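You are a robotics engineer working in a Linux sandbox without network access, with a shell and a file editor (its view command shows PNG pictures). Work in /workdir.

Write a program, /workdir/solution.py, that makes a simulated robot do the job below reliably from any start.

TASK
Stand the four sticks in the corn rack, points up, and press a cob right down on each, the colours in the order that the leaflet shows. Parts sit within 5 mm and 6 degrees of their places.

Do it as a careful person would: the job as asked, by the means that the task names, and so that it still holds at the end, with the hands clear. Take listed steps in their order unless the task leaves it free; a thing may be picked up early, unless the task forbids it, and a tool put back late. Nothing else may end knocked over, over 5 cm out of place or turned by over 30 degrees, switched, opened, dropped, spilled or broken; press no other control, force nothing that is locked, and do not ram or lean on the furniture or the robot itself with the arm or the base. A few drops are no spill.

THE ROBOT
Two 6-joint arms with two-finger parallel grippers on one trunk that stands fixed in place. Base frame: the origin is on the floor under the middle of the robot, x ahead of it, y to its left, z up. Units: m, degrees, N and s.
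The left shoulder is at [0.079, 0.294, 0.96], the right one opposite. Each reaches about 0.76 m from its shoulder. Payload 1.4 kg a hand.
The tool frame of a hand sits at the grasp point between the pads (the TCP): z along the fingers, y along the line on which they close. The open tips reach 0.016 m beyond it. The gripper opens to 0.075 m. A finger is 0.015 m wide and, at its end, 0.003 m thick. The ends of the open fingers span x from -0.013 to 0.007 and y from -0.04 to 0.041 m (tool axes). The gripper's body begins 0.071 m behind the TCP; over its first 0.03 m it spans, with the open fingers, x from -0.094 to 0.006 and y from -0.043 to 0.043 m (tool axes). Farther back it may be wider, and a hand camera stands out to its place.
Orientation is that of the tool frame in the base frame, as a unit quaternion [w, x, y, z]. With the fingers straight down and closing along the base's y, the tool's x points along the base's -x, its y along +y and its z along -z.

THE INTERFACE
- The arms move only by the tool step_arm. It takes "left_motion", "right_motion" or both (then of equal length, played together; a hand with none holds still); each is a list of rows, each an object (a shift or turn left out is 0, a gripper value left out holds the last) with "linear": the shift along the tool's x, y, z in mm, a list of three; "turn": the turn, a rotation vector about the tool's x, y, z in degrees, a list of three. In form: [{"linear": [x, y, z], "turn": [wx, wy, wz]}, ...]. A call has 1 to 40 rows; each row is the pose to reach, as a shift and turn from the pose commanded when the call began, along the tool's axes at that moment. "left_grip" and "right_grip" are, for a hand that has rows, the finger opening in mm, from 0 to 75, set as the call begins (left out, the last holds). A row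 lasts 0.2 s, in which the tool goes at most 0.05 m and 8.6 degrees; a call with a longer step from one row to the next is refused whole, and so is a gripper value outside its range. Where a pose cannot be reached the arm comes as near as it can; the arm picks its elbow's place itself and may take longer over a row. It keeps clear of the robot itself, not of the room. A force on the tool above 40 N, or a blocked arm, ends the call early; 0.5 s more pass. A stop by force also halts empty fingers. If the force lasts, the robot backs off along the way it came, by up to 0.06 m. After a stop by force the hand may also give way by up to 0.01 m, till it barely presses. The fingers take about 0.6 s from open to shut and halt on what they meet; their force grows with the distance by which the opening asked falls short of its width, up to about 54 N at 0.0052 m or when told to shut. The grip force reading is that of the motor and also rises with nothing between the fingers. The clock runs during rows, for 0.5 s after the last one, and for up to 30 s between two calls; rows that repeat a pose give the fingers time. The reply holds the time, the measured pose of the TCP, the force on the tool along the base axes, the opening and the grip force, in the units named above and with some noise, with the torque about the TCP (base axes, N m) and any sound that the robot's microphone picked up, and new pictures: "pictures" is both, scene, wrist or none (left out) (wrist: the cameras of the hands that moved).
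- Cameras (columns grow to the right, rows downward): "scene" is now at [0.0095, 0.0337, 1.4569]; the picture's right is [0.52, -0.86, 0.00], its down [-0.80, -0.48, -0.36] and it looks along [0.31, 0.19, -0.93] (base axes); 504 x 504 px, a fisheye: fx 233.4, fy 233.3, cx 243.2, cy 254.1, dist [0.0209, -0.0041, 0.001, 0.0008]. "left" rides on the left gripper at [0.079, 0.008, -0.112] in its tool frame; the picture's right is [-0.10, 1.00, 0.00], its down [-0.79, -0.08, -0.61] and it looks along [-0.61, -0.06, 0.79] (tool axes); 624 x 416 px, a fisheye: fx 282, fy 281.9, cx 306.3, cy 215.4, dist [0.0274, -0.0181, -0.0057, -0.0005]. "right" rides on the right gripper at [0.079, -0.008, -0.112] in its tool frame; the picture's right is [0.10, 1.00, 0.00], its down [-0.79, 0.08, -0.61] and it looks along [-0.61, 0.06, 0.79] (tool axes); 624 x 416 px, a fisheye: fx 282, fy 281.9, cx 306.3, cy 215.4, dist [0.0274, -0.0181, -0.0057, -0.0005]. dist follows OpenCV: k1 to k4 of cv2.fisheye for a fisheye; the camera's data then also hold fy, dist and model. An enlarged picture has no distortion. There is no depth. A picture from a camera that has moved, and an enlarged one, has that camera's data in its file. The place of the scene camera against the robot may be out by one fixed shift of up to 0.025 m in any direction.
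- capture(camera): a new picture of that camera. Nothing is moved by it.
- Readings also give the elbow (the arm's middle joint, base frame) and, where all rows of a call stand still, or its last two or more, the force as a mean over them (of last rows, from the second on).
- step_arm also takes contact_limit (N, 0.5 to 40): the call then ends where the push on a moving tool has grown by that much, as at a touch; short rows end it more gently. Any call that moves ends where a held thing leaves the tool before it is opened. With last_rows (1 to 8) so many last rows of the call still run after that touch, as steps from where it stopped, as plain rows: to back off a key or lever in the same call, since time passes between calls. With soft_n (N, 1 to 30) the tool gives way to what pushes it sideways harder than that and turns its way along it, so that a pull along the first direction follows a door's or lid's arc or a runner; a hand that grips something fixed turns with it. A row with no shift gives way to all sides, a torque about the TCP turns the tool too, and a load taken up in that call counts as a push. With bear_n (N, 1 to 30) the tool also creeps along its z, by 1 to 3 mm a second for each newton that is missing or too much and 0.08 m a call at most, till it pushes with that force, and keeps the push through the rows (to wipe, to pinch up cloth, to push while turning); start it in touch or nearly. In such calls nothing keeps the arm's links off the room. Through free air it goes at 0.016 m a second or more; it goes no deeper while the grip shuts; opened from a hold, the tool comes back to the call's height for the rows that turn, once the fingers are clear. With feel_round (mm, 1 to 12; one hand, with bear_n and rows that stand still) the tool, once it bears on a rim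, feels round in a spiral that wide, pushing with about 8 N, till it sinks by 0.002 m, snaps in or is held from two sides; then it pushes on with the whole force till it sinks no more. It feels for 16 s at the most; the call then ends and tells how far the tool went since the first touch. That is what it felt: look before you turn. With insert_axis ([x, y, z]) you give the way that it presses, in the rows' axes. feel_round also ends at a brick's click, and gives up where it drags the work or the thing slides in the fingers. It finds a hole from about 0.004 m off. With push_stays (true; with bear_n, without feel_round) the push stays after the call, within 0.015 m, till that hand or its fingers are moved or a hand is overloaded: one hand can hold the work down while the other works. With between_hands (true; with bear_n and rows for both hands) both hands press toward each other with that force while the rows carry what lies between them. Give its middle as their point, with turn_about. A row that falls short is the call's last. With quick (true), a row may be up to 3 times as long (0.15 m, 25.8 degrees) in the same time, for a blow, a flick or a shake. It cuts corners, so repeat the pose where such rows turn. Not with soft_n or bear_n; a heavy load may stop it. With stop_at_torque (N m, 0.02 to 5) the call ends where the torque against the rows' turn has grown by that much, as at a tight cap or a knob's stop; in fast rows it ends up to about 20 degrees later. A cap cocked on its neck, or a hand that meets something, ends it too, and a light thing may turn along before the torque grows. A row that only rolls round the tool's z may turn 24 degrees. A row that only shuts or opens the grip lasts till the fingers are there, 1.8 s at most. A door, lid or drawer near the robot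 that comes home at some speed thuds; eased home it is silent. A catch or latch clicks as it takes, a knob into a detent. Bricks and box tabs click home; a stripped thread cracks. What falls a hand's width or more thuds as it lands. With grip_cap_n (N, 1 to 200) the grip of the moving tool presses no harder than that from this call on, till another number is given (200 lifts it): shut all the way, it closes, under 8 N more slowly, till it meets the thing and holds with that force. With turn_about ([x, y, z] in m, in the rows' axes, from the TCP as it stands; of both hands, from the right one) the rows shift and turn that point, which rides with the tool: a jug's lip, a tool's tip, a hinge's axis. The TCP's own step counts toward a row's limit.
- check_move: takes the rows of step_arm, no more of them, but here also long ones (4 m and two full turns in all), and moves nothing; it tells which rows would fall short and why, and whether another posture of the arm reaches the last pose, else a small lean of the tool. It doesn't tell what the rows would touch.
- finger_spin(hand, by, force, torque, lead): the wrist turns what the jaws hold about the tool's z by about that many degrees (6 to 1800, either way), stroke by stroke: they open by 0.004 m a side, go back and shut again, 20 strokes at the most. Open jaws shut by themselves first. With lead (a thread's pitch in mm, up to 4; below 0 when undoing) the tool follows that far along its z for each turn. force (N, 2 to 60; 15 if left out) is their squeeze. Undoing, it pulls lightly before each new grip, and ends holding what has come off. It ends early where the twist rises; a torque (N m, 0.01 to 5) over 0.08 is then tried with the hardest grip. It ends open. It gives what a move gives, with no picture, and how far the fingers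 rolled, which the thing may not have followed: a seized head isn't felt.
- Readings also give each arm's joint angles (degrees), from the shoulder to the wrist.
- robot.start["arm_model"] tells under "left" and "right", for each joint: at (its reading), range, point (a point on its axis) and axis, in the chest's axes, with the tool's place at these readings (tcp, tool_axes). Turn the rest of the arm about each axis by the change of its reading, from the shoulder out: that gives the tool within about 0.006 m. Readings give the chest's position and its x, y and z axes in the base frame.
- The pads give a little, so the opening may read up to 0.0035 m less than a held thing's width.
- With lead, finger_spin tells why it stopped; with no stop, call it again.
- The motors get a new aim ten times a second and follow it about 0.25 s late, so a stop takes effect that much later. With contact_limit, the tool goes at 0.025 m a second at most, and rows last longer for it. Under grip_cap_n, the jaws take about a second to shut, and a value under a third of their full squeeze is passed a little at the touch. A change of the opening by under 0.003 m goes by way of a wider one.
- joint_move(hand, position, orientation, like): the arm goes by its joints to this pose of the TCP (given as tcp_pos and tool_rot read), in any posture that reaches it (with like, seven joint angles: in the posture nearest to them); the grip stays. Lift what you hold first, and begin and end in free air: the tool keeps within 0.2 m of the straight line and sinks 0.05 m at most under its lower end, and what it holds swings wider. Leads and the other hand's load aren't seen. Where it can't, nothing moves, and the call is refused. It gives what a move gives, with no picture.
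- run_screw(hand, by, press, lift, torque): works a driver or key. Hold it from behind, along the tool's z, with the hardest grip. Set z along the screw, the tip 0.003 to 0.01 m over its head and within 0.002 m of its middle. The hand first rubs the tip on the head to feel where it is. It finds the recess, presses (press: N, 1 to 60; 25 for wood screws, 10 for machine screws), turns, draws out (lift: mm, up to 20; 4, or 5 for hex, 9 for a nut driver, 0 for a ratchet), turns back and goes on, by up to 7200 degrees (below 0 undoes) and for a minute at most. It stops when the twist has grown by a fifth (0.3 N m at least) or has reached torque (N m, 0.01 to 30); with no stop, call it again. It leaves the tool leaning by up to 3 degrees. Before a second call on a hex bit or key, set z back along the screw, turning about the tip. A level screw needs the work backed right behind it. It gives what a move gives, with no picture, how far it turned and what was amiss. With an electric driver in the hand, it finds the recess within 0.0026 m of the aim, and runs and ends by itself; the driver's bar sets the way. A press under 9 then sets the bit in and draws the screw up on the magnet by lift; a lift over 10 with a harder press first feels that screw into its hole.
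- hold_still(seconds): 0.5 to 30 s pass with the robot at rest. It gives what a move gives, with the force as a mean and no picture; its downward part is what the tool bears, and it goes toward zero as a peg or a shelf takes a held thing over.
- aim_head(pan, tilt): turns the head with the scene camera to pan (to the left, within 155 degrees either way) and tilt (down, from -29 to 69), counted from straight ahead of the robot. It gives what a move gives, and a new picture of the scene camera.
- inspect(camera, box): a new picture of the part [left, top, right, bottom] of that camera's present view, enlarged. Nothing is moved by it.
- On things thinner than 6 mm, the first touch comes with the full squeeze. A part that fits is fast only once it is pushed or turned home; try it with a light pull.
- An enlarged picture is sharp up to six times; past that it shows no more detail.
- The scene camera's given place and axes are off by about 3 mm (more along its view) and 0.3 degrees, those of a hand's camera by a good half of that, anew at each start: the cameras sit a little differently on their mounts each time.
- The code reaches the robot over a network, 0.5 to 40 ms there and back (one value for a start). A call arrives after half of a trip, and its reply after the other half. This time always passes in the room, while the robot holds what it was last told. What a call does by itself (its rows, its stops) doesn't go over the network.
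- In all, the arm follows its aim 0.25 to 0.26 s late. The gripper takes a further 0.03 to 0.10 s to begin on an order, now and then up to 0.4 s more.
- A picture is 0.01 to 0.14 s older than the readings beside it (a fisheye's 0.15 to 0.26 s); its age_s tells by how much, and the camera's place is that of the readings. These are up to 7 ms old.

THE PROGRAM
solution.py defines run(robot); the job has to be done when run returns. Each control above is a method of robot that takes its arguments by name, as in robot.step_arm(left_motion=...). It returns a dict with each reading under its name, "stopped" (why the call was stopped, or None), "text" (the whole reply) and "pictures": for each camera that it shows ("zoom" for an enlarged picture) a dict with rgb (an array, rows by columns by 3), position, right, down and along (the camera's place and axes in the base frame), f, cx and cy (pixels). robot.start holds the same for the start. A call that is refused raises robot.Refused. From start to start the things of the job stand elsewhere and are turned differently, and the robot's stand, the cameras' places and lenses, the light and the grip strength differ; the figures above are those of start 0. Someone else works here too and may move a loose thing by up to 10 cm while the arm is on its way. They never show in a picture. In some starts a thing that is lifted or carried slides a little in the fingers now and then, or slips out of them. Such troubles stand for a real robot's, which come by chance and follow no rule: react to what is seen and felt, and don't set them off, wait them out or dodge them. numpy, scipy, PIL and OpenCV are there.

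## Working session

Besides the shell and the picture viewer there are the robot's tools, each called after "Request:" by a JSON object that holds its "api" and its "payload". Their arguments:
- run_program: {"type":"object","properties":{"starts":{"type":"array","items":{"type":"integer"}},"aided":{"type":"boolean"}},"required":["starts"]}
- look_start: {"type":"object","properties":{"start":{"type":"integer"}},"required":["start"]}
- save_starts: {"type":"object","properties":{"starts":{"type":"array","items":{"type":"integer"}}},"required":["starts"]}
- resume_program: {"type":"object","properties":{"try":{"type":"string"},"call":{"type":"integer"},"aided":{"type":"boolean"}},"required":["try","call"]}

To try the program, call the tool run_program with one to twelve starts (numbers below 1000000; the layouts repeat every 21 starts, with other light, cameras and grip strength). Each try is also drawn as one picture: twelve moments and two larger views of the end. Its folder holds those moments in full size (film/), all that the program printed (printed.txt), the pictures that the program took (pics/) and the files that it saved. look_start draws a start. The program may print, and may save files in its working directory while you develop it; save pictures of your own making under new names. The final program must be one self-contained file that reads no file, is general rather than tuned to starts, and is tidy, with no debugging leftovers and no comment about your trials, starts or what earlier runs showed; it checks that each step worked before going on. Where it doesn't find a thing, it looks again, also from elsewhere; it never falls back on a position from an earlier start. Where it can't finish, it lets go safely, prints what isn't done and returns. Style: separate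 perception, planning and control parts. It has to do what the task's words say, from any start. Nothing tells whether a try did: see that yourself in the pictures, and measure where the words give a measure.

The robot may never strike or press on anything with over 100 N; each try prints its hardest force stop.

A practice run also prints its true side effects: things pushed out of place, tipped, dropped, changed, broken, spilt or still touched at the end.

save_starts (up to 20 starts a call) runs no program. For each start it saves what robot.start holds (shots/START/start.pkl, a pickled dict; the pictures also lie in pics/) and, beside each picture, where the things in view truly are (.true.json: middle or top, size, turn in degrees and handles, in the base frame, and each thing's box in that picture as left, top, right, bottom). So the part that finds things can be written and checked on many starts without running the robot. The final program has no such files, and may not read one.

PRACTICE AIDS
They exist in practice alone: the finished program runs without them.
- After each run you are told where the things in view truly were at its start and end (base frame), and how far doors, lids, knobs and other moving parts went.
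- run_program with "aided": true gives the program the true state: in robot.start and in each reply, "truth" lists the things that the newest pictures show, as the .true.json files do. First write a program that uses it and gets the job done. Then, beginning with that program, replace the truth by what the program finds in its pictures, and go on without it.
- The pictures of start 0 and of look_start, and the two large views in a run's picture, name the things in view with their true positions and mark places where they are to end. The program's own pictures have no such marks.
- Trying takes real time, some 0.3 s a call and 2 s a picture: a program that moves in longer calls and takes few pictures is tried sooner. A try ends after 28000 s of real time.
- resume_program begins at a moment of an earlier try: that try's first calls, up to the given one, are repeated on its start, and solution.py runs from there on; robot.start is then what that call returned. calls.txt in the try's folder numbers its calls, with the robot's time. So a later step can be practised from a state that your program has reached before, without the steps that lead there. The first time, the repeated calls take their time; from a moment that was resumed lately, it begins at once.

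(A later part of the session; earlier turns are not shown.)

```bash
cd /workdir; cat > tab.py <<'E'
import json,pickle,glob
for s in list(range(23))+[26,42]:
    try: d=pickle.load(open(f'shots/{s}/start.pkl','rb'))
    except: continue
    T={}
    for c in ['scene','left','right']:
        for t in json.load(open(f'shots/{s}/pics/000_{c}.true.json'))['things']:
            T[t['name']]=t
    o=f'{s:2d} '
    for n in ['corn rack','cob tray','stick rest']:
        t=T.get(n)
        o+= f"{n.split()[1]} {t['centre'][0]:.3f} {t['centre'][1]:6.3f} {t['yaw']:5.0f} | " if t else 'none | '
    o+=''.join(k[0] for k in sorted([k for k in T if 'corn cob' in k],key=lambda k:-T[k]['centre'][1]))
    o+=f" L{d['left_tcp_pos']} R{d['right_tcp_pos']}"
    print(o, [k for k in T if 'corn' not in k and k not in('cob tray','stick rest')])
E
python3 tab.py
```

```text
 0 rack 0.700  0.052   -90 | tray 0.516  0.169   -90 | rest 0.551 -0.182   -91 | pryw L[0.3388, 0.2059, 0.9725] R[0.25, -0.1053, 1.0212] []
 1 rack 0.587  0.151   -91 | tray 0.407  0.233   -88 | rest 0.527 -0.140   -64 | pryw L[0.2736, 0.1907, 1.0322] R[0.2666, -0.0531, 0.9733] []
 2 rack 0.584  0.101   -88 | tray 0.409  0.237   -90 | rest 0.488 -0.159  -120 | pryw L[0.2979, 0.1524, 0.9966] R[0.2683, -0.0521, 0.9726] []
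 3 rack 0.750  0.080   -90 | none | rest 0.543 -0.155   -78 | pryw L[0.2505, 0.4767, 0.9709] R[0.2583, -0.0919, 1.0072] []
 4 rack 0.699  0.168   -90 | tray 0.514  0.213   -88 | rest 0.543 -0.135  -106 | pryw L[0.3226, 0.2287, 0.9728] R[0.2588, -0.0836, 1.0221] []
 5 rack 0.721  0.190   166 | tray 0.448  0.233   -89 | rest 0.439 -0.064   -86 | pryw L[0.322, 0.2737, 0.996] R[0.271, -0.0398, 0.974] []
 6 rack 0.700  0.030   -90 | tray 0.527  0.119   -92 | rest 0.463 -0.175  -100 | pryw L[0.3084, 0.1225, 0.9951] R[0.2662, -0.4587, 0.97] []
 7 rack 0.582  0.124   -84 | tray 0.395  0.221   -89 | rest 0.421 -0.133   -72 | pryw L[0.3211, 0.2316, 1.0029] R[0.2701, -0.0441, 0.9732] []
 8 rack 0.638  0.178   -85 | tray 0.447  0.242   -91 | rest 0.461 -0.111   -91 | pryw L[0.3075, 0.2423, 0.9717] R[0.2679, -0.0488, 0.9737] []
 9 rack 0.743 -0.081   -89 | tray 0.561  0.034   -89 | rest 0.537 -0.274  -107 | pryw L[0.2699, 0.046, 0.9737] R[0.2373, -0.4889, 0.9711] []
10 rack 0.700 -0.041   -89 | tray 0.523  0.050   -88 | rest 0.558 -0.260   -77 | pryw L[0.2533, 0.0974, 1.0219] R[0.2438, -0.4834, 0.9717] []
11 rack 0.600  0.130   -90 | tray 0.416  0.230   -96 | rest 0.457 -0.100   -93 | pryw L[0.3438, 0.2588, 0.9726] R[0.2705, -0.0326, 0.9733] []
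12 rack 0.700  0.030   -90 | tray 0.515  0.095   -83 | none | pryw L[0.3024, 0.1458, 0.9737] R[0.2617, -0.4651, 0.9713] []
13 rack 0.700  0.130   -90 | tray 0.519  0.205   -94 | rest 0.552 -0.153   -69 | pryw L[0.3238, 0.227, 0.9723] R[0.2576, -0.088, 0.9939] []
14 rack 0.591  0.176   -89 | tray 0.404  0.216   -89 | rest 0.470 -0.069   -79 | pryw L[0.3269, 0.2167, 0.9721] R[0.2674, -0.0559, 0.9733] []
15 rack 0.599  0.120   -90 | tray 0.412  0.228   -96 | rest 0.517 -0.119   -90 | pryw L[0.3375, 0.2019, 0.9728] R[0.2703, -0.0423, 0.9723] []
16 rack 0.638  0.124   -92 | tray 0.464  0.223   -90 | rest 0.467 -0.070  -124 | pryw L[0.3319, 0.214, 0.9739] R[0.2661, -0.0651, 0.9736] []
17 rack 0.700  0.030   -90 | none | rest 0.544 -0.216   -91 | pryw L[0.2628, 0.4597, 0.9906] R[0.2628, -0.4648, 0.9714] []
18 rack 0.746  0.072   -88 | tray 0.562  0.164   -92 | rest 0.533 -0.113   -54 | pryw L[0.2976, 0.1504, 0.9732] R[0.315, -0.1087, 0.9731] []
19 rack 0.700  0.030   -90 | tray 0.523  0.126   -90 | rest 0.518 -0.183  -107 | pryw L[0.307, 0.1281, 0.9734] R[0.2669, -0.4573, 0.9721] []
20 rack 0.747  0.092   -92 | tray 0.559  0.178   -96 | rest 0.534 -0.110  -110 | pryw L[0.2912, 0.1642, 1.0006] R[0.3196, -0.0996, 0.973] []
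21 rack 0.700  0.052   -90 | tray 0.516  0.169   -90 | rest 0.551 -0.182   -91 | pryw L[0.254, 0.474, 0.9708] R[0.3107, -0.1177, 0.9728] []
22 rack 0.587  0.151   -91 | tray 0.407  0.233   -88 | rest 0.527 -0.140   -64 | pryw L[0.3239, 0.2746, 0.9719] R[0.267, -0.0501, 0.9734] []
26 rack 0.721  0.190   166 | tray 0.448  0.233   -89 | rest 0.439 -0.064   -86 | pryw L[0.3192, 0.2338, 0.9735] R[0.2684, -0.0557, 0.974] []
42 rack 0.700  0.052   -90 | tray 0.516  0.169   -90 | rest 0.551 -0.182   -91 | pryw L[0.2871, 0.1704, 1.0049] R[0.3032, -0.1364, 0.9726] []
```

```bash
cd /workdir; cat > solution.py <<'E'
import numpy as np, pickle
from scipy.spatial.transform import Rotation as Rot

def quat2R(q): return Rot.from_quat([q[1],q[2],q[3],q[0]]).as_matrix()
def R2quat(R):
    x,y,z,w=Rot.from_matrix(R).as_quat(); return [float(w),float(x),float(y),float(z)]

def run(robot):
    s=robot.start
    for h,y in (('left',0.48),('right',-0.48)):
        p=np.array(s[h+'_tcp_pos']); R=quat2R(s[h+'_tool_rot'])
        d=R.T@(np.array([0.25,y,1.02])-p)
        n=int(np.linalg.norm(d)/0.04)+1
        r=robot.step_arm(**{h+'_motion':[{'linear':list(d*1000*(i+1)/n)} for i in range(n)]})
        print(r['text'])
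    r=robot.aim_head(pan=0,tilt=45)
    print(r['text'])
    for box in ([150,130,350,330],[230,130,330,230],[150,200,250,300],[200,190,300,290],[240,220,340,320]):
        r=robot.inspect(camera='scene',box=box)
        print(r['text']); print({k:v for k,v in r['pictures']['zoom'].items() if k!='rgb'}, r['pictures']['zoom']['rgb'].shape)
    print(r.keys())
    print(r.get('truth'))
E
```

```text
(no output)
```

Request:
{"api": "run_program", "payload": {"starts": [0], "aided": true}}

```text
start 0: the program ran to its end; ended at 7 s after 8 calls; force stops 0; side effects: none; picture: runs/004_start0/film.png
truly, at the start (base frame, m): corn rack middle [0.7, 0.052, 0.762], turned -90.0 degrees; corn stick middle [0.555, -0.131, 0.759], turned -91.0 degrees; corn stick middle [0.554, -0.165, 0.759], turned -91.0 degrees; corn stick middle [0.553, -0.199, 0.759], turned -91.0 degrees; corn stick middle [0.552, -0.233, 0.759], turned -91.0 degrees; yellow corn cob middle [0.516, 0.13, 0.765], turned -90.0 degrees; purple corn cob middle [0.516, 0.284, 0.765], turned -90.0 degrees; white corn cob middle [0.515, 0.053, 0.765], turned -90.0 degrees; red corn cob middle [0.516, 0.207, 0.765], turned -90.0 degrees; cob tray middle [0.516, 0.169, 0.747], turned -90.0 degrees; stick rest middle [0.551, -0.182, 0.748], turned -91.0 degrees
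truly, at the end (base frame, m): corn rack middle [0.7, 0.052, 0.762], turned -90.0 degrees; corn stick middle [0.555, -0.131, 0.759], turned -91.0 degrees; corn stick middle [0.554, -0.165, 0.759], turned -91.0 degrees; corn stick middle [0.553, -0.199, 0.759], turned -91.0 degrees; corn stick middle [0.552, -0.233, 0.759], turned -91.0 degrees; yellow corn cob middle [0.516, 0.13, 0.765], turned -90.0 degrees; purple corn cob middle [0.516, 0.284, 0.765], turned -90.0 degrees; white corn cob middle [0.515, 0.053, 0.765], turned -90.0 degrees; red corn cob middle [0.516, 0.207, 0.765], turned -90.0 degrees
,  1.0e-04]), 'down': array([-0.7074, -0.0014, -0.7069]), 'along': array([ 0.7069,  0.0013, -0.7074]), 'f': 986.4, 'cx': 70.5, 'cy': 606.4, 'age_s': 0.19} (504, 504, 3)
4.70 times; it has an f, cx and cy of its own
{'position': array([5.2900e-02, 3.0000e-04, 1.4914e+00]), 'right': array([ 1.9e-03, -1.0e+00,  1.0e-04]), 'down': array([-0.7073, -0.0014, -0.7069]), 'along': array([ 0.7069,  0.0013, -0.7074]), 'f': 1098.1, 'cx': 470.8, 'cy': 273.2, 'age_s': 0.174} (504, 504, 3)
4.84 times; it has an f, cx and cy of its own
{'position': array([5.2900e-02, 3.0000e-04, 1.4914e+00]), 'right': array([ 1.9e-03, -1.0e+00,  1.0e-04]), 'down': array([-0.7073, -0.0014, -0.7069]), 'along': array([ 0.7069,  0.0013, -0.7073]), 'f': 1130.4, 'cx': 216.3, 'cy': 324.8, 'age_s': 0.167} (504, 504, 3)
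4.64 times; it has an f, cx and cy of its own
{'position': array([5.2900e-02, 3.0000e-04, 1.4914e+00]), 'right': array([ 1.9e-03, -1.0e+00,  1.0e-04]), 'down': array([-0.7073, -0.0014, -0.7069]), 'along': array([ 0.7069,  0.0013, -0.7073]), 'f': 1083.9, 'cx': 15.3, 'cy': 170.0, 'age_s': 0.193} (504, 504, 3)
dict_keys(['stopped', 'text', '4.64 times; it has an f, cx and cy of its own', 'truth', 'pictures'])
[{'name': 'corn rack', 'centre': [0.7, 0.052, 0.762], 'size': [0.29, 0.11, 0.045], 'yaw': -90.0, 'tilt': 0, 'foot_top_z': [0.74, 0.785]}, {'name': 'corn stick', 'centre': [0.555, -0.131, 0.759], 'size': [0.007, 0.007, 0.13], 'yaw': -91.0, 'tilt': 90, 'foot_top_z': [0.756, 0.763]}, {'name': 'corn stick', 'centre': [0.554, -0.165, 0.759], 'size': [0.007, 0.007, 0.13], 'yaw': -91.0, 'tilt': 90, 'foot_top_z': [0.756, 0.763]}, {'name': 'corn stick', 'centre': [0.553, -0.199, 0.759], 'size': [0.007, 0.007, 0.13], 'yaw': -91.0, 'tilt': 90, 'foot_top_z': [0.756, 0.763]}, {'name': 'corn stick', 'centre': [0.552, -0.233, 0.759], 'size': [0.007, 0.007, 0.13], 'yaw': -91.0, 'tilt': 90, 'foot_top_z': [0.756, 0.763]}, {'name': 'yellow corn cob', 'centre': [0.516, 0.13, 0.765], 'size': [0.044, 0.043, 0.15], 'yaw': -90.0, 'tilt': 90, 'foot_top_z': [0.744, 0.787]}, {'name': 'purple corn cob', 'centre': [0.516, 0.284, 0.765], 'size': [0.044, 0.043, 0.15], 'yaw': -90.0, 'tilt': 90, 'foot_top_z': [0.744, 0.787]}, {'name': 'white corn cob', 'centre': [0.515, 0.053, 0.765], 'size': [0.044, 0.043, 0.15], 'yaw': -90.0, 'tilt': 90, 'foot_top_z': [0.744, 0.787]}, {'name': 'red corn cob', 'centre': [0.516, 0.207, 0.765], 'size': [0.044, 0.043, 0.15], 'yaw': -90.0, 'tilt': 90, 'foot_top_z': [0.744, 0.787]}]
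```

```bash
cd /workdir/runs/004_start0; ls -R; cat calls.txt; head -60 printed.txt
```

```text
.:
calls.txt
film
film.png
pics
printed.txt
solution.py

./film:
00_0s.png
01_0s.png
02_5s.png
03_5s.png
04_5s.png
05_5s.png
06_6s.png
07_6s.png
08_6s.png
09_6s.png
10_7s.png
11_7s.png

./pics:
000_left.json
000_left.png
000_right.json
000_right.png
000_scene.json
000_scene.png
004_scene.json
004_scene.png
005_zoom.json
005_zoom.png
006_zoom.json
006_zoom.png
007_zoom.json
007_zoom.png
008_zoom.json
008_zoom.png
009_zoom.json
009_zoom.png
1 2.2 s step_arm
2 5.0 s step_arm
3 6.4 s aim_head
4 6.5 s inspect
5 6.5 s inspect
6 6.6 s inspect
7 6.6 s inspect
8 6.7 s inspect
time_s: 2.2
left_tcp_pos: [0.2489, 0.4812, 1.0196]
left_tool_rot: [0.003, -0.001, 1.0, 0.009]
left_force: [-3.0, -3.0, -4.1]
left_torque: [0.02, -0.05, 0.02]
left_gripper_width: 0.0752
left_grasp_force: 0.1
left_joint angles: [-37.5, 4.8, 0.0, 90.5, 83.8, 90.6, -37.5]
left_elbow: [0.0917, 0.323, 1.2187]
right_tcp_pos: [0.2501, -0.1053, 1.0212]
right_tool_rot: [-0.002, -0.002, 1.0, 0.004]
right_force: [-0.5, -0.8, -0.2]
right_torque: [-0.04, 0.01, 0.01]
right_gripper_width: 0.0751
right_grasp_force: 0.0
right_joint angles: [39.5, 7.6, 0.0, 87.1, 85.1, 89.5, 39.3]
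right_elbow: [0.1023, -0.2611, 1.221]
left joints allow a turn about the tool's z of: [80.0, -170.0]
chest position: [-0.0, 0.0, 0.96]
chest axes: [[1.0, 0.0, 0.0], [0.0, 1.0, 0.0], [0.0, 0.0, 1.0]]
head pan, tilt: [31.2, 68.8]
time_s: 5.0
left_tcp_pos: [0.2488, 0.4814, 1.0198]
left_tool_rot: [0.003, 0.001, 1.0, 0.009]
left_force: [0.2, -1.0, 0.4]
left_torque: [0.01, -0.03, -0.03]
left_gripper_width: 0.0752
left_grasp_force: 0.0
left_joint angles: [-37.5, 4.8, 0.0, 90.5, 83.8, 90.7, -37.6]
left_elbow: [0.0922, 0.3255, 1.2247]
right_tcp_pos: [0.2378, -0.4276, 1.03]
right_tool_rot: [-0.037, -0.055, 0.998, 0.014]
right_force: [3.3, -0.9, 2.4]
right_torque: [0.13, 0.15, 0.05]
right_gripper_width: 0.0751
right_grasp_force: 0.0
right_joint angles: [-28.4, 0.6, 0.0, 93.5, 90.3, 90.9, -34.7]
right_elbow: [0.0785, -0.3129, 1.223]
right joints allow a turn about the tool's z of: [0.0, 0.0]
the right forearm leant on something, up to 35 N
chest position: [-0.0, -0.0001, 0.96]
chest axes: [[1.0, -0.0001, 0.0], [0.0001, 1.0, 0.0], [0.0, 0.0, 1.0]]
head pan, tilt: [31.2, 68.8]
hardest press of base, trunk or arm so far: 32 N
stops so far: 1
stopped in row 10 (right hand): the arm was blocked (forearm on something outside); the commanded pose is now the measured one
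time_s: 6.4
left_tcp_pos: [0.2486, 0.4816, 1.0198]
left_tool_rot: [0.003, 0.0, 1.0, 0.009]
left_force: [-0.7, -0.5, 0.0]
left_torque: [0.0, -0.03, 0.04]
left_gripper_width: 0.0752
left_grasp_force: 0.0
left_joint angles: [-37.6, 4.8, 0.0, 90.5, 83.8, 90.7, -37.6]
left_elbow: [0.0923, 0.3255, 1.2238]
right_tcp_pos: [0.2385, -0.4274, 1.0297]
right_tool_rot: [-0.035, -0.056, 0.998, 0.013]
right_force: [4.1, -0.6, 2.4]
right_torque: [0.06, 0.1, 0.03]
right_gripper_width: 0.0751
```

View /workdir/runs/004_start0/film.png

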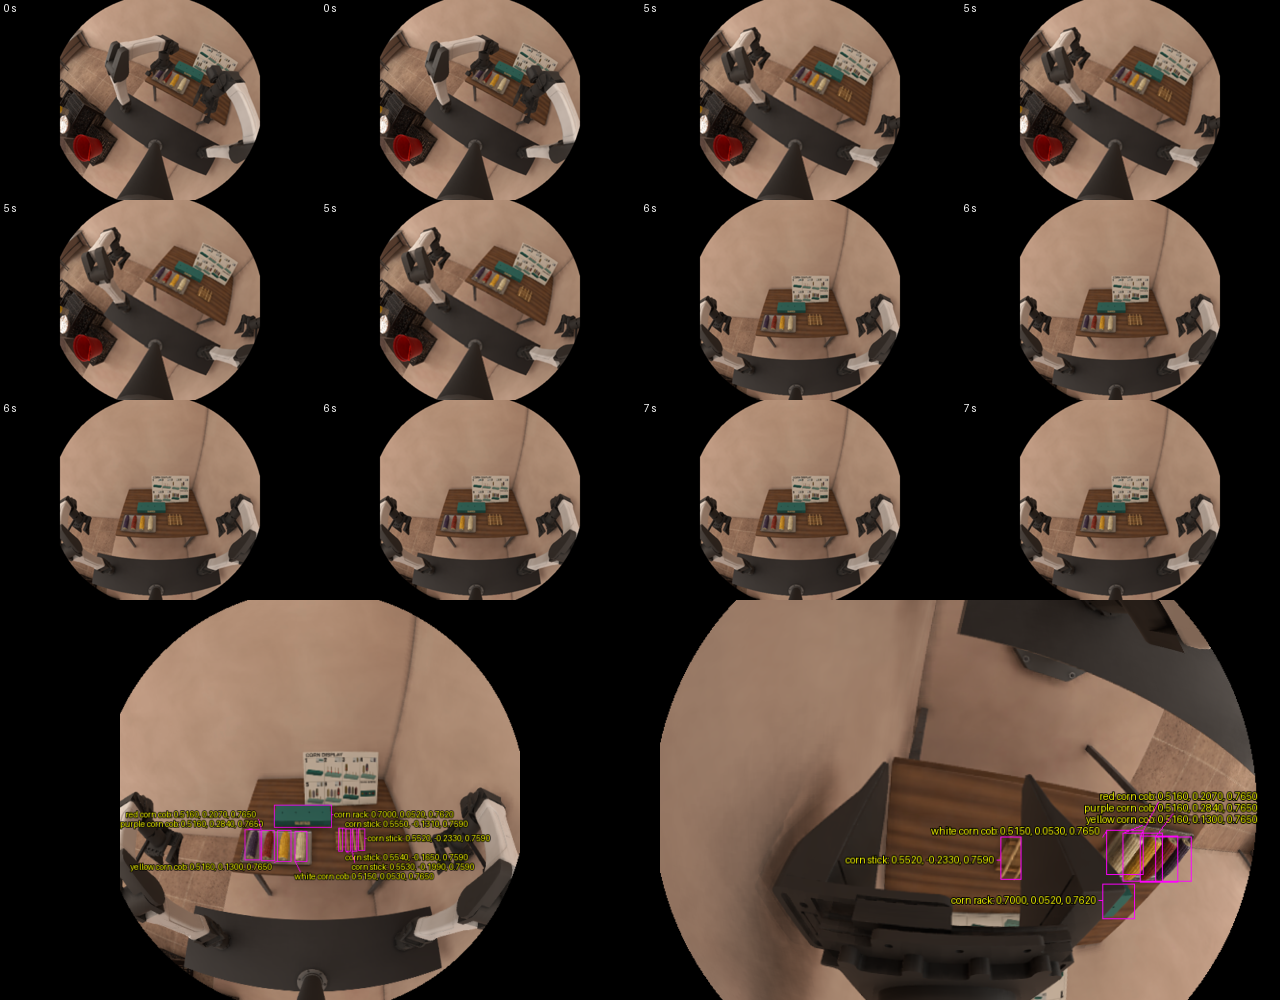

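```bash
cd /workdir/runs/004_start0/pics; python3 - <<'E'
from PIL import Image
W=Image.new('RGB',(504*3,504*2))
for i,n in enumerate(['004_scene','005_zoom','006_zoom','007_zoom','008_zoom','009_zoom']):
    W.paste(Image.open(n+'.png'),((i%3)*504,(i//3)*504))
W.save('/workdir/pics/m1.png')
E
```

```text
(no output)
```

View /workdir/pics/m1.png

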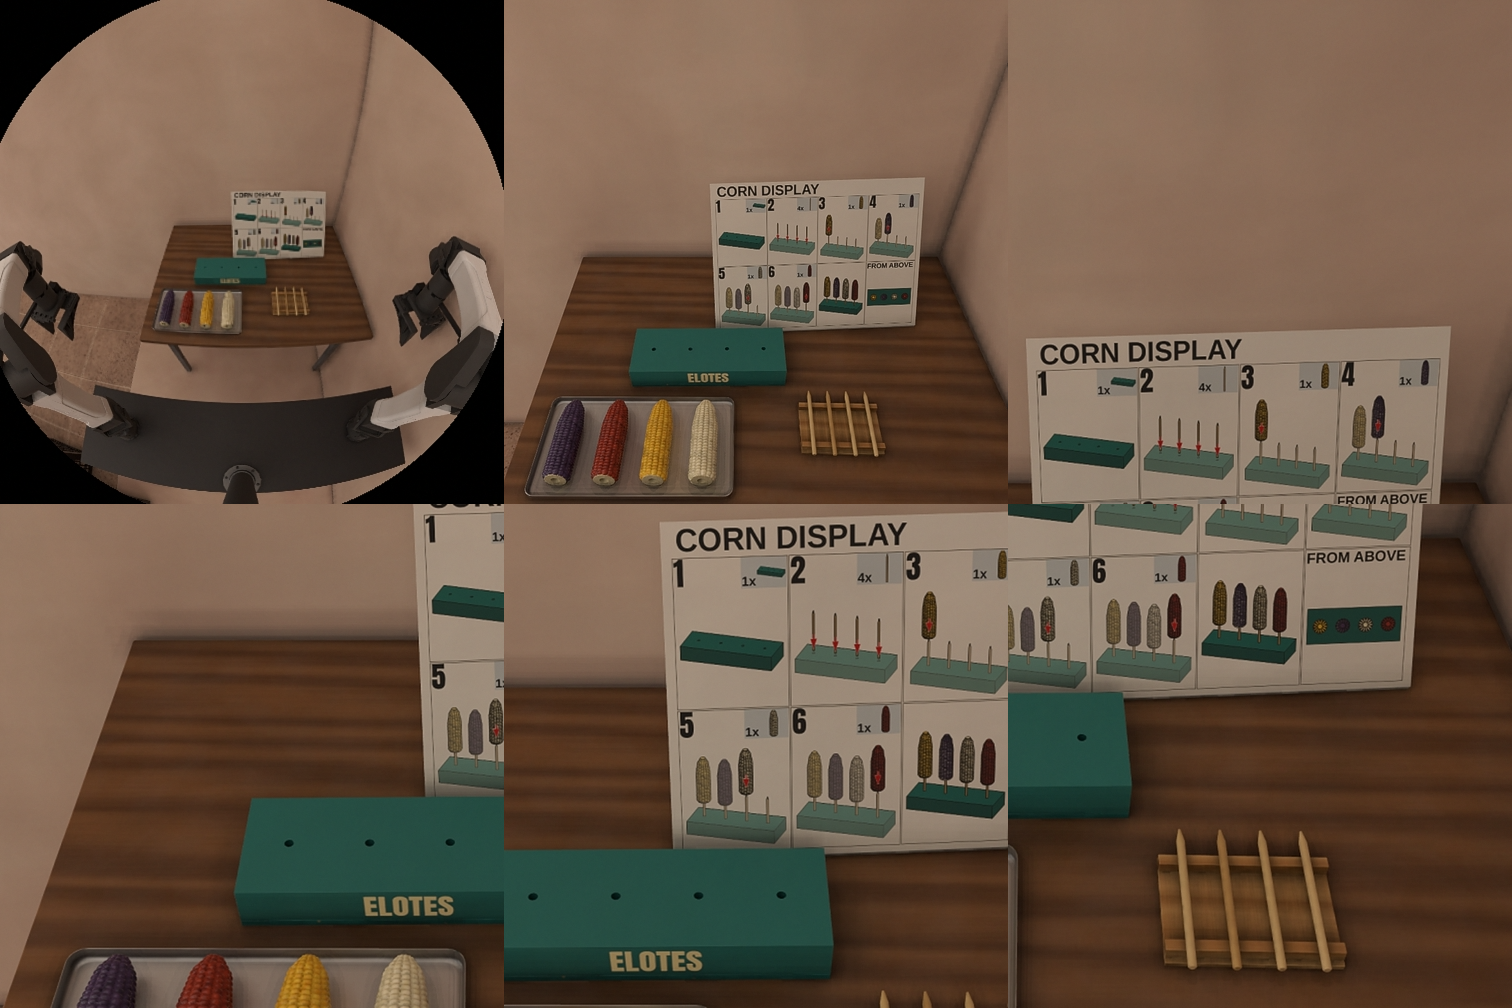

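```bash
mkdir -p /workdir/dev && cd /workdir/dev; cat > kin0.py <<'E'
import numpy as np,pickle
from scipy.spatial.transform import Rotation as Rot
np.set_printoptions(precision=4,suppress=True,linewidth=160)
def zero_model(m):
    idx=[0,1,3,4,5,6]
    at=np.radians(np.array(m['at'])[idx]); P=np.array(m['point'])[idx]; A=np.array(m['axis'])[idx]
    A=A/np.linalg.norm(A,axis=1)[:,None]
    q0=np.radians([0,0,90,0,90,0])
    R=np.eye(3);t=np.zeros(3);Po=[];Ao=[]
    for i in range(6):
        Po.append(R@P[i]+t);Ao.append(R@A[i])
        Ri=Rot.from_rotvec(A[i]*(q0[i]-at[i])).as_matrix()
        t=R@(P[i]-Ri@P[i])+t; R=R@Ri
    return np.array(Po),np.array(Ao),R@np.array(m['tcp'])+t,R@np.array(m['tool_axes']).T
for s in (0,1,9):
    d=pickle.load(open(f'../shots/{s}/start.pkl','rb'))
    for h in ('left','right'):
        P,A,t,R=zero_model(d['arm_model'][h]); 
        if s==0: print(h);print(np.c_[P,A])
        print(t,R.ravel())
E
python3 kin0.py
python3 - <<'E'
import json,numpy as np
j=json.load(open('/workdir/runs/004_start0/pics/005_zoom.json'));print(j)
def bp(u,v,z):
    d=np.array(j['along'])+np.array(j['right'])*(u-j['cx'])/j['f']+np.array(j['down'])*(v-j['cy'])/j['f']
    p=np.array(j['position']);return p+d*(z-p[2])/d[2]
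for n,u,v,z in [('table far left',582-504,258,.74),('table far right',940-504,255,.74),('h1',654-504,349,.785),('h2',690-504,349,.785),('h3',727-504,349,.785),('h4',763-504,349,.785),('leaf bl',718-504,333,.74),('leaf br',915-504,326,.74)]: print(n,bp(u,v,z).round(4))
E
```

```text
left
[[ 0.06    0.3    -0.0409  0.      0.     -1.    ]
 [ 0.08    0.3     0.     -0.0001  1.      0.    ]
 [ 0.08    0.3     0.264  -0.0001  1.     -0.    ]
 [ 0.325   0.2999  0.324  -0.0001  1.     -0.    ]
 [ 0.399   0.3     0.3635  0.      0.      1.    ]
 [ 0.4343  0.3     0.324  -1.     -0.0001 -0.    ]]
[0.5652 0.3    0.28  ] [ 0.     -0.0001  1.      0.0001  1.      0.0001 -1.      0.0001  0.    ]
right
[[ 0.06   -0.3    -0.0409  0.      0.      1.    ]
 [ 0.08   -0.3    -0.      0.      1.      0.    ]
 [ 0.08   -0.3     0.264   0.      1.     -0.    ]
 [ 0.325  -0.3     0.3241  0.      1.     -0.    ]
 [ 0.399  -0.3     0.3635  0.0001 -0.     -1.    ]
 [ 0.4343 -0.3     0.324   1.     -0.      0.0002]]
[ 0.5654 -0.3     0.2801] [ 0.0001  0.      1.      0.0001  1.     -0.     -1.      0.0001  0.0002]
[0.5652 0.3    0.28  ] [ 0.0001  0.0001  1.      0.0001  1.     -0.0001 -1.      0.0001  0.0002]
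[ 0.5653 -0.2999  0.2801] [ 0.0001 -0.0001  1.     -0.      1.      0.0001 -1.      0.0001  0.0001]
[0.5653 0.3    0.2801] [ 0.0001  0.      1.     -0.      1.      0.     -1.0001 -0.      0.0001]
[ 0.5653 -0.3     0.28  ] [ 0.0001 -0.0002  1.     -0.      1.      0.0001 -1.      0.      0.0001]
{'position': [0.0529, 0.0003, 1.4914], 'right': [0.0019, -1.0, 0.0001], 'down': [-0.7074, -0.0014, -0.7068], 'along': [0.7068, 0.0013, -0.7074], 'f': 499.3, 'cx': 232.3, 'cy': 319.4, 'age_s': 0.174}
table far left [1.0134 0.3763 0.74  ]
table far right [ 1.027  -0.4954  0.74  ]
h1 [0.6794 0.1568 0.785 ]
h2 [0.6795 0.0889 0.785 ]
h3 [0.6797 0.019  0.785 ]
h4 [ 0.6798 -0.049   0.785 ]
leaf bl [0.7638 0.0395 0.74  ]
leaf br [ 0.7848 -0.3736  0.74  ]
```

```bash
cd /workdir/dev; cat > base.py <<'E'
import numpy as np, pickle, cv2, time
from scipy.spatial.transform import Rotation as Rot
np.set_printoptions(precision=4,suppress=True,linewidth=180)
def quat2R(q): return Rot.from_quat([q[1],q[2],q[3],q[0]]).as_matrix()
def R2quat(R):
    x,y,z,w=Rot.from_matrix(R).as_quat(); return [float(w),float(x),float(y),float(z)]
def rx(a): c,s=np.cos(a),np.sin(a); return np.array([[1,0,0],[0,c,-s],[0,s,c]])
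def ry(a): c,s=np.cos(a),np.sin(a); return np.array([[c,0,s],[0,1,0],[-s,0,c]])
def rz(a): c,s=np.cos(a),np.sin(a); return np.array([[c,-s,0],[s,c,0],[0,0,1]])
D=np.radians
R0=np.array([[0,0,1.],[0,1,0],[-1,0,0]])
SIDE={'left':1,'right':-1}
def tool(az,pitch,roll=0): return rz(D(az))@ry(D(pitch))@rx(D(roll))@R0
# canonical joints: azimuth, shoulder, elbow, wrist pitch, wrist yaw, roll
LO=D([-100,-88,2-90,-88,-88,-118]);HI=D([100,118,175-90,88,88,118])
def canon(h,ang):
    a=D(np.array(ang,float)); s=SIDE[h]
    return np.array([-s*a[0],a[1],a[3]-np.pi/2,a[4],s*(a[5]-np.pi/2),-s*a[6]])
def fk(h,q,full=False):
    R=rz(q[0]); p0=np.array([0.06,0.3*SIDE[h],0.96]); p1=p0+R@[0.02,0,0]
    R=R@ry(q[1]); p2=p1+R@[0,0,0.264]
    R=R@ry(q[2]); p3=p2+R@[0.245,0,0.06]
    R=R@ry(q[3]); p4=p3+R@[0.074,0,0]
    R=R@rz(q[4])@rx(q[5]); p=p4+R@[0.1663,0,-0.044]
    return (p,R@R0,[p0,p1,p2,p3,p4]) if full else (p,R@R0)
def ik(h,p,R):
    w=p-R@[0.044,0,0.1663]-[0.06,0.3*SIDE[h],0.96]
    q0=np.arctan2(w[1],w[0]); M=rz(-q0)@R@R0.T
    q4=np.arcsin(np.clip(M[1,0],-1,1)); pit=np.arctan2(-M[2,0],M[0,0]); q5=np.arctan2(-M[1,2],M[1,1])
    r=np.hypot(w[0],w[1])-0.02-0.074*np.cos(pit); z=w[2]+0.074*np.sin(pit)
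    d=np.hypot(r,z); a,b=0.264,np.hypot(.245,.06)
    c=(d*d-a*a-b*b)/(2*a*b); bend=np.arccos(np.clip(c,-1,1))
    q1=np.arctan2(r,z)-np.arctan2(b*np.sin(bend),a+b*np.cos(bend))
    q2=bend-np.arctan2(.245,.06)
    q3=(pit-q1-q2+np.pi)%(2*np.pi)-np.pi
    q=np.array([q0,q1,q2,q3,q4,q5])
    return q, a+b-d, np.degrees(min((q-LO).min(),(HI-q).min()))
class Arm:
    def __init__(s,robot):
        s.r=robot; s.last=robot.start
        s.cmd={h:s.pose(h) for h in SIDE}
    def pose(s,h): return np.array(s.last[h+'_tcp_pos']),quat2R(s.last[h+'_tool_rot'])
    def q(s,h): return canon(h,s.last[h+'_joint angles'])
    def rows(s,h,poses):
        p0,Rc=s.cmd[h]
        return [{'linear':[float(v) for v in Rc.T@(p-p0)*1000],'turn':[float(v) for v in Rot.from_matrix(Rc.T@R).as_rotvec(degrees=True)]} for p,R in poses]
    def line(s,h,p,R,step=0.03,turn=6,n=None):
        p0,Rc=s.cmd[h]; p=np.array(p,float); rv=Rot.from_matrix(Rc.T@R).as_rotvec()
        n=n or max(1,int(np.ceil(max(np.linalg.norm(p-p0)/step,np.degrees(np.linalg.norm(rv))/turn))))
        return [(p0+(p-p0)*(i+1)/n,Rc@Rot.from_rotvec(rv*(i+1)/n).as_matrix()) for i in range(n)]
    def jline(s,h,p,R):
        qa=ik(h,*s.cmd[h])[0]; qb=ik(h,np.array(p,float),R)[0]
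        for n in range(1,80):
            P=[fk(h,qa+(qb-qa)*i/n) for i in range(n+1)]
            if all(np.linalg.norm(a[0]-b[0])<0.035 and Rot.from_matrix(a[1].T@b[1]).magnitude()<D(7) for a,b in zip(P,P[1:])): break
        return P[1:]
    def play(s,h,poses,grip=None,**kw):
        while poses:
            part,poses=poses[:40],poses[40:]
            a={h+'_motion':s.rows(h,part)}
            if grip is not None: a[h+'_grip']=grip
            r=s.r.step_arm(**a,**kw); s.last=r
            s.cmd[h]=part[-1]
            if r['stopped']:
                print('STOP',r['stopped']); s.cmd[h]=s.pose(h); break
        return r
    def move(s,h,p,R=None,step=0.03,hold=0,**kw):
        P=s.line(h,p,s.cmd[h][1] if R is None else R,step); return s.play(h,P+P[-1:]*hold,**kw)
    def jmove(s,h,p,R,hold=0,**kw):
        P=s.jline(h,p,R); return s.play(h,P+P[-1:]*hold,**kw)
    def grip(s,h,w,n=4,**kw): return s.play(h,[s.cmd[h]]*n,grip=w,**kw)
def cam_project(c,P):
    P=np.atleast_2d(P)-c['position']; x,y,z=P@c['right'],P@c['down'],P@c['along']
    if c.get('model')=='fisheye':
        r=np.hypot(x,y); t=np.arctan2(r,z); k=c['dist']; td=t*(1+k[0]*t**2+k[1]*t**4+k[2]*t**6+k[3]*t**8)
        return np.c_[c['cx']+c['f']*td*x/r,c['cy']+c['fy']*td*y/r]
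    return np.c_[c['cx']+c['f']*x/z,c['cy']+c['f']*y/z]
E
python3 - <<'E'
from base import *
for s in (0,1,9):
    d=pickle.load(open(f'../shots/{s}/start.pkl','rb'))
    for h in SIDE:
        q=canon(h,d['arm_model'][h]['at']); p,R=fk(h,q)
        print(p-d[h+'_tcp_pos'],np.degrees(Rot.from_matrix(R.T@quat2R(d[h+'_tool_rot'])).as_rotvec()), np.degrees(ik(h,p,R)[0]-q))
for h,p,R in [('left',[0.42,0.03,1.05],tool(-60,0)),('right',[0.25,-0.25,1.05],tool(30,52)),('right',[0.33,-0.2,1.12],tool(50,30))]:
    q,m,l=ik(h,np.array(p),R);print(np.degrees(q),m,l)
E
cat > exp1.py <<'E'
def run(robot):
    A=Arm(robot)
    A.jmove('right',[0.27,-0.3,1.0],tool(0,80))
    r=A.jmove('left',[0.40,0.0,1.1],tool(-80,0,0),hold=2)
    print(r['text'])
    r=robot.aim_head(pan=10,tilt=48)
    c=r['pictures']['scene']
    def z(P,w):
        u,v=cam_project(c,np.array(P))[0]
        robot.inspect(camera='scene',box=[int(u-w),int(v-w),int(u+w),int(v+w)])
    z([0.39,0.1,1.1],80)
    r=A.jmove('left',[0.40,0.0,1.1],tool(-80,0,-90),hold=2)
    print(r['text'])
    z([0.39,0.1,1.1],80)
    r=A.grip('left',0)
    z([0.39,0.03,1.1],45)
    r=A.jmove('left',[0.40,0.0,1.1],tool(-80,0,90),hold=2)
    print(r['text'])
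    z([0.39,0.1,1.1],80)
    robot.capture(camera='left')
    r=robot.inspect(camera='left',box=[200,150,420,370])
    print({k:v for k,v in r['pictures']['zoom'].items() if k!='rgb'})
    for b in ([250,-50,354,20],[250,0,354,69],[250,0,354,200]):
        try:
            r=robot.inspect(camera='left',box=b)
            print(r['text'],r['pictures']['zoom']['rgb'].shape,{k:v for k,v in r['pictures']['zoom'].items() if k!='rgb'})
        except robot.Refused as e: print('refused',e)
E
cat base.py exp1.py > ../solution.py
```

```text
[-0.0001 -0.     -0.    ] [ 0.0497 -0.0261  0.0657] [ 0. -0. -0.  0. -0.  0.]
[ 0.0002  0.0001 -0.0001] [ 0.0451  0.0231 -0.0383] [ 0.  0. -0.  0.  0.  0.]
[-0.0003  0.0001 -0.0002] [-0.0132 -0.0125  0.0686] [ 0. -0.  0.  0. -0.  0.]
[-0.0001  0.0002  0.0001] [ 0.0303  0.0426 -0.018 ] [ 0. -0. -0.  0.  0. -0.]
[ 0.0002  0.0002 -0.0002] [ 0.0299 -0.0497  0.1048] [-0. -0. -0.  0. -0.  0.]
[0.0004 0.0001 0.0001] [0.0395 0.0343 0.0469] [-0. -0.  0. -0.  0. -0.]
[-24.4678  -1.3099  46.0755 -44.7655 -35.5322  -0.    ] 0.2669897032021057 38.924546774836564
[  7.0065 -37.9628  28.3497  63.8889  13.9157 -18.4892] 0.2003687531247058 24.11106263375934
[  1.9515 -26.6732  18.6232  48.8655  40.0962 -29.0851] 0.16690920741028675 39.134494108108676
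```

Request:
{"api": "run_program", "payload": {"starts": [0]}}

```text
start 0: the program ran to its end; ended at 20 s after 15 calls; force stops 0; side effects: none; picture: runs/005_start0/film.png
truly, at the start (base frame, m): corn rack middle [0.7, 0.052, 0.762], turned -90.0 degrees; corn stick middle [0.555, -0.131, 0.759], turned -91.0 degrees; corn stick middle [0.554, -0.165, 0.759], turned -91.0 degrees; corn stick middle [0.553, -0.199, 0.759], turned -91.0 degrees; corn stick middle [0.552, -0.233, 0.759], turned -91.0 degrees; yellow corn cob middle [0.516, 0.13, 0.765], turned -90.0 degrees; purple corn cob middle [0.516, 0.284, 0.765], turned -90.0 degrees; white corn cob middle [0.515, 0.053, 0.765], turned -90.0 degrees; red corn cob middle [0.516, 0.207, 0.765], turned -90.0 degrees; cob tray middle [0.516, 0.169, 0.747], turned -90.0 degrees; stick rest middle [0.551, -0.182, 0.748], turned -91.0 degrees
truly, at the end (base frame, m): corn rack middle [0.7, 0.052, 0.762], turned -90.0 degrees; corn stick middle [0.555, -0.131, 0.759], turned -91.0 degrees; corn stick middle [0.554, -0.165, 0.759], turned -91.0 degrees; corn stick middle [0.553, -0.199, 0.759], turned -91.0 degrees; corn stick middle [0.552, -0.233, 0.759], turned -91.0 degrees; yellow corn cob middle [0.516, 0.13, 0.765], turned -90.0 degrees; purple corn cob middle [0.516, 0.284, 0.765], turned -90.0 degrees; white corn cob middle [0.515, 0.053, 0.765], turned -90.0 degrees; red corn cob middle [0.516, 0.207, 0.765], turned -90.0 degrees; stick rest middle [0.551, -0.182, 0.748], turned -91.0 degrees; cob tray middle [0.516, 0.169, 0.747], turned -90.0 degrees
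-0.2, -0.4]
left_mean force: [-2.7, 0.55, -0.58]
left_torque: [-0.01, -0.06, 0.0]
left_gripper_width: 0.0752
left_grasp_force: 0.2
left_joint angles: [20.0, 12.2, 0.0, 119.1, -40.7, 30.2, 89.2]
left_elbow: [0.1302, 0.2736, 1.2183]
right_tcp_pos: [0.2702, -0.2982, 1.0008]
right_tool_rot: [0.082, 0.002, 0.997, -0.001]
right_force: [2.4, -0.1, 1.8]
right_mean force: [1.92, 0.25, 1.63]
right_torque: [-0.06, 0.01, -0.08]
right_gripper_width: 0.0751
right_grasp_force: 0.0
right_joint angles: [0.5, -12.3, 0.0, 109.8, 73.1, 90.2, 0.7]
right_elbow: [0.0215, -0.3053, 1.2154]
left joints allow a turn about the tool's z of: [200.0, -20.0]
chest position: [-0.0, 0.0, 0.96]
chest axes: [[1.0, 0.0, 0.0], [0.0, 1.0, 0.0], [0.0, 0.0, 1.0]]
head pan, tilt: [10.1, 48.0]
time_s: 19.6
left_tcp_pos: [0.4028, -0.0001, 1.0995]
left_tool_rot: [0.703, 0.706, 0.063, 0.059]
left_force: [2.5, -0.6, 0.2]
left_mean force: [3.95, -1.21, -0.3]
left_torque: [0.0, 0.05, -0.07]
left_gripper_width: 0.0
left_grasp_force: 38.7
left_joint angles: [27.9, -1.5, 0.0, 134.6, -42.8, 37.8, -89.9]
left_elbow: [0.0702, 0.2923, 1.2255]
right_tcp_pos: [0.2701, -0.2982, 1.0007]
right_tool_rot: [0.082, 0.002, 0.997, -0.001]
right_force: [2.8, 0.2, 2.1]
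right_mean force: [2.24, 0.38, 1.2]
right_torque: [-0.04, 0.05, -0.05]
right_gripper_width: 0.0751
right_grasp_force: 0.0
right_joint angles: [0.5, -12.3, 0.0, 109.9, 73.0, 90.2, 0.7]
right_elbow: [0.0215, -0.3053, 1.2154]
left joints allow a turn about the tool's z of: [20.0, -200.0]
chest position: [-0.0, 0.0, 0.96]
chest axes: [[1.0, 0.0, 0.0], [0.0, 1.0, 0.0], [0.0, 0.0, 1.0]]
head pan, tilt: [10.1, 48.0]
{'position': array([0.4612, 0.1233, 1.106 ]), 'right': array([-0.0911, -0.0193,  0.9957]), 'down': array([-0.8808,  0.4681, -0.0715]), 'along': array([-0.4647, -0.8835, -0.0597]), 'f': 682.6, 'cx': 300.1, 'cy': 176.7, 'age_s': 0.212}
refused -50 is not a number from 0 to 416
4.77 times; it has an f, cx and cy of its own (624, 624, 3) {'position': array([0.4612, 0.1233, 1.106 ]), 'right': array([-0.0911, -0.0193,  0.9957]), 'down': array([-0.8808,  0.4681, -0.0715]), 'along': array([-0.4647, -0.8835, -0.0597]), 'f': 1346.1, 'cx': 338.3, 'cy': 1342.1, 'age_s': 0.189}
2.44 times; it has an f, cx and cy of its own (624, 624, 3) {'position': array([0.4612, 0.1233, 1.106 ]), 'right': array([-0.0911, -0.0193,  0.9957]), 'down': array([-0.8808,  0.4681, -0.0715]), 'along': array([-0.4647, -0.8835, -0.0597]), 'f': 686.7, 'cx': 325.4, 'cy': 661.3, 'age_s': 0.206}
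```

```bash
cd /workdir/dev; cat > mont.py <<'E'
import sys
from PIL import Image, ImageDraw
def mont(files,out='/workdir/pics/m1.png',cols=3,size=504):
    rows=(len(files)+cols-1)//cols
    W=Image.new('RGB',(size*cols,size*rows))
    for i,f in enumerate(files):
        im=Image.open(f).convert('RGB'); k=size/max(im.size); im=im.resize((int(im.size[0]*k),int(im.size[1]*k)),Image.LANCZOS)
        ImageDraw.Draw(im).text((3,3),f.split('/')[-1],fill=(0,255,255))
        W.paste(im,((i%cols)*size,(i//cols)*size))
    W.save(out)
if __name__=='__main__':
    mont(sys.argv[3:],cols=int(sys.argv[1]),size=int(sys.argv[2]))
E
ls ../runs/005_start0/pics/*.png; python3 mont.py 3 504 $(ls ../runs/005_start0/pics/*.png | sed -n 5,10p)
```

```text
../runs/005_start0/pics/000_left.png
../runs/005_start0/pics/000_right.png
../runs/005_start0/pics/000_scene.png
../runs/005_start0/pics/004_scene.png
../runs/005_start0/pics/005_zoom.png
../runs/005_start0/pics/007_zoom.png
../runs/005_start0/pics/010_zoom.png
../runs/005_start0/pics/013_zoom.png
../runs/005_start0/pics/014_left.png
../runs/005_start0/pics/015_zoom.png
../runs/005_start0/pics/016_zoom.png
../runs/005_start0/pics/017_zoom.png
```

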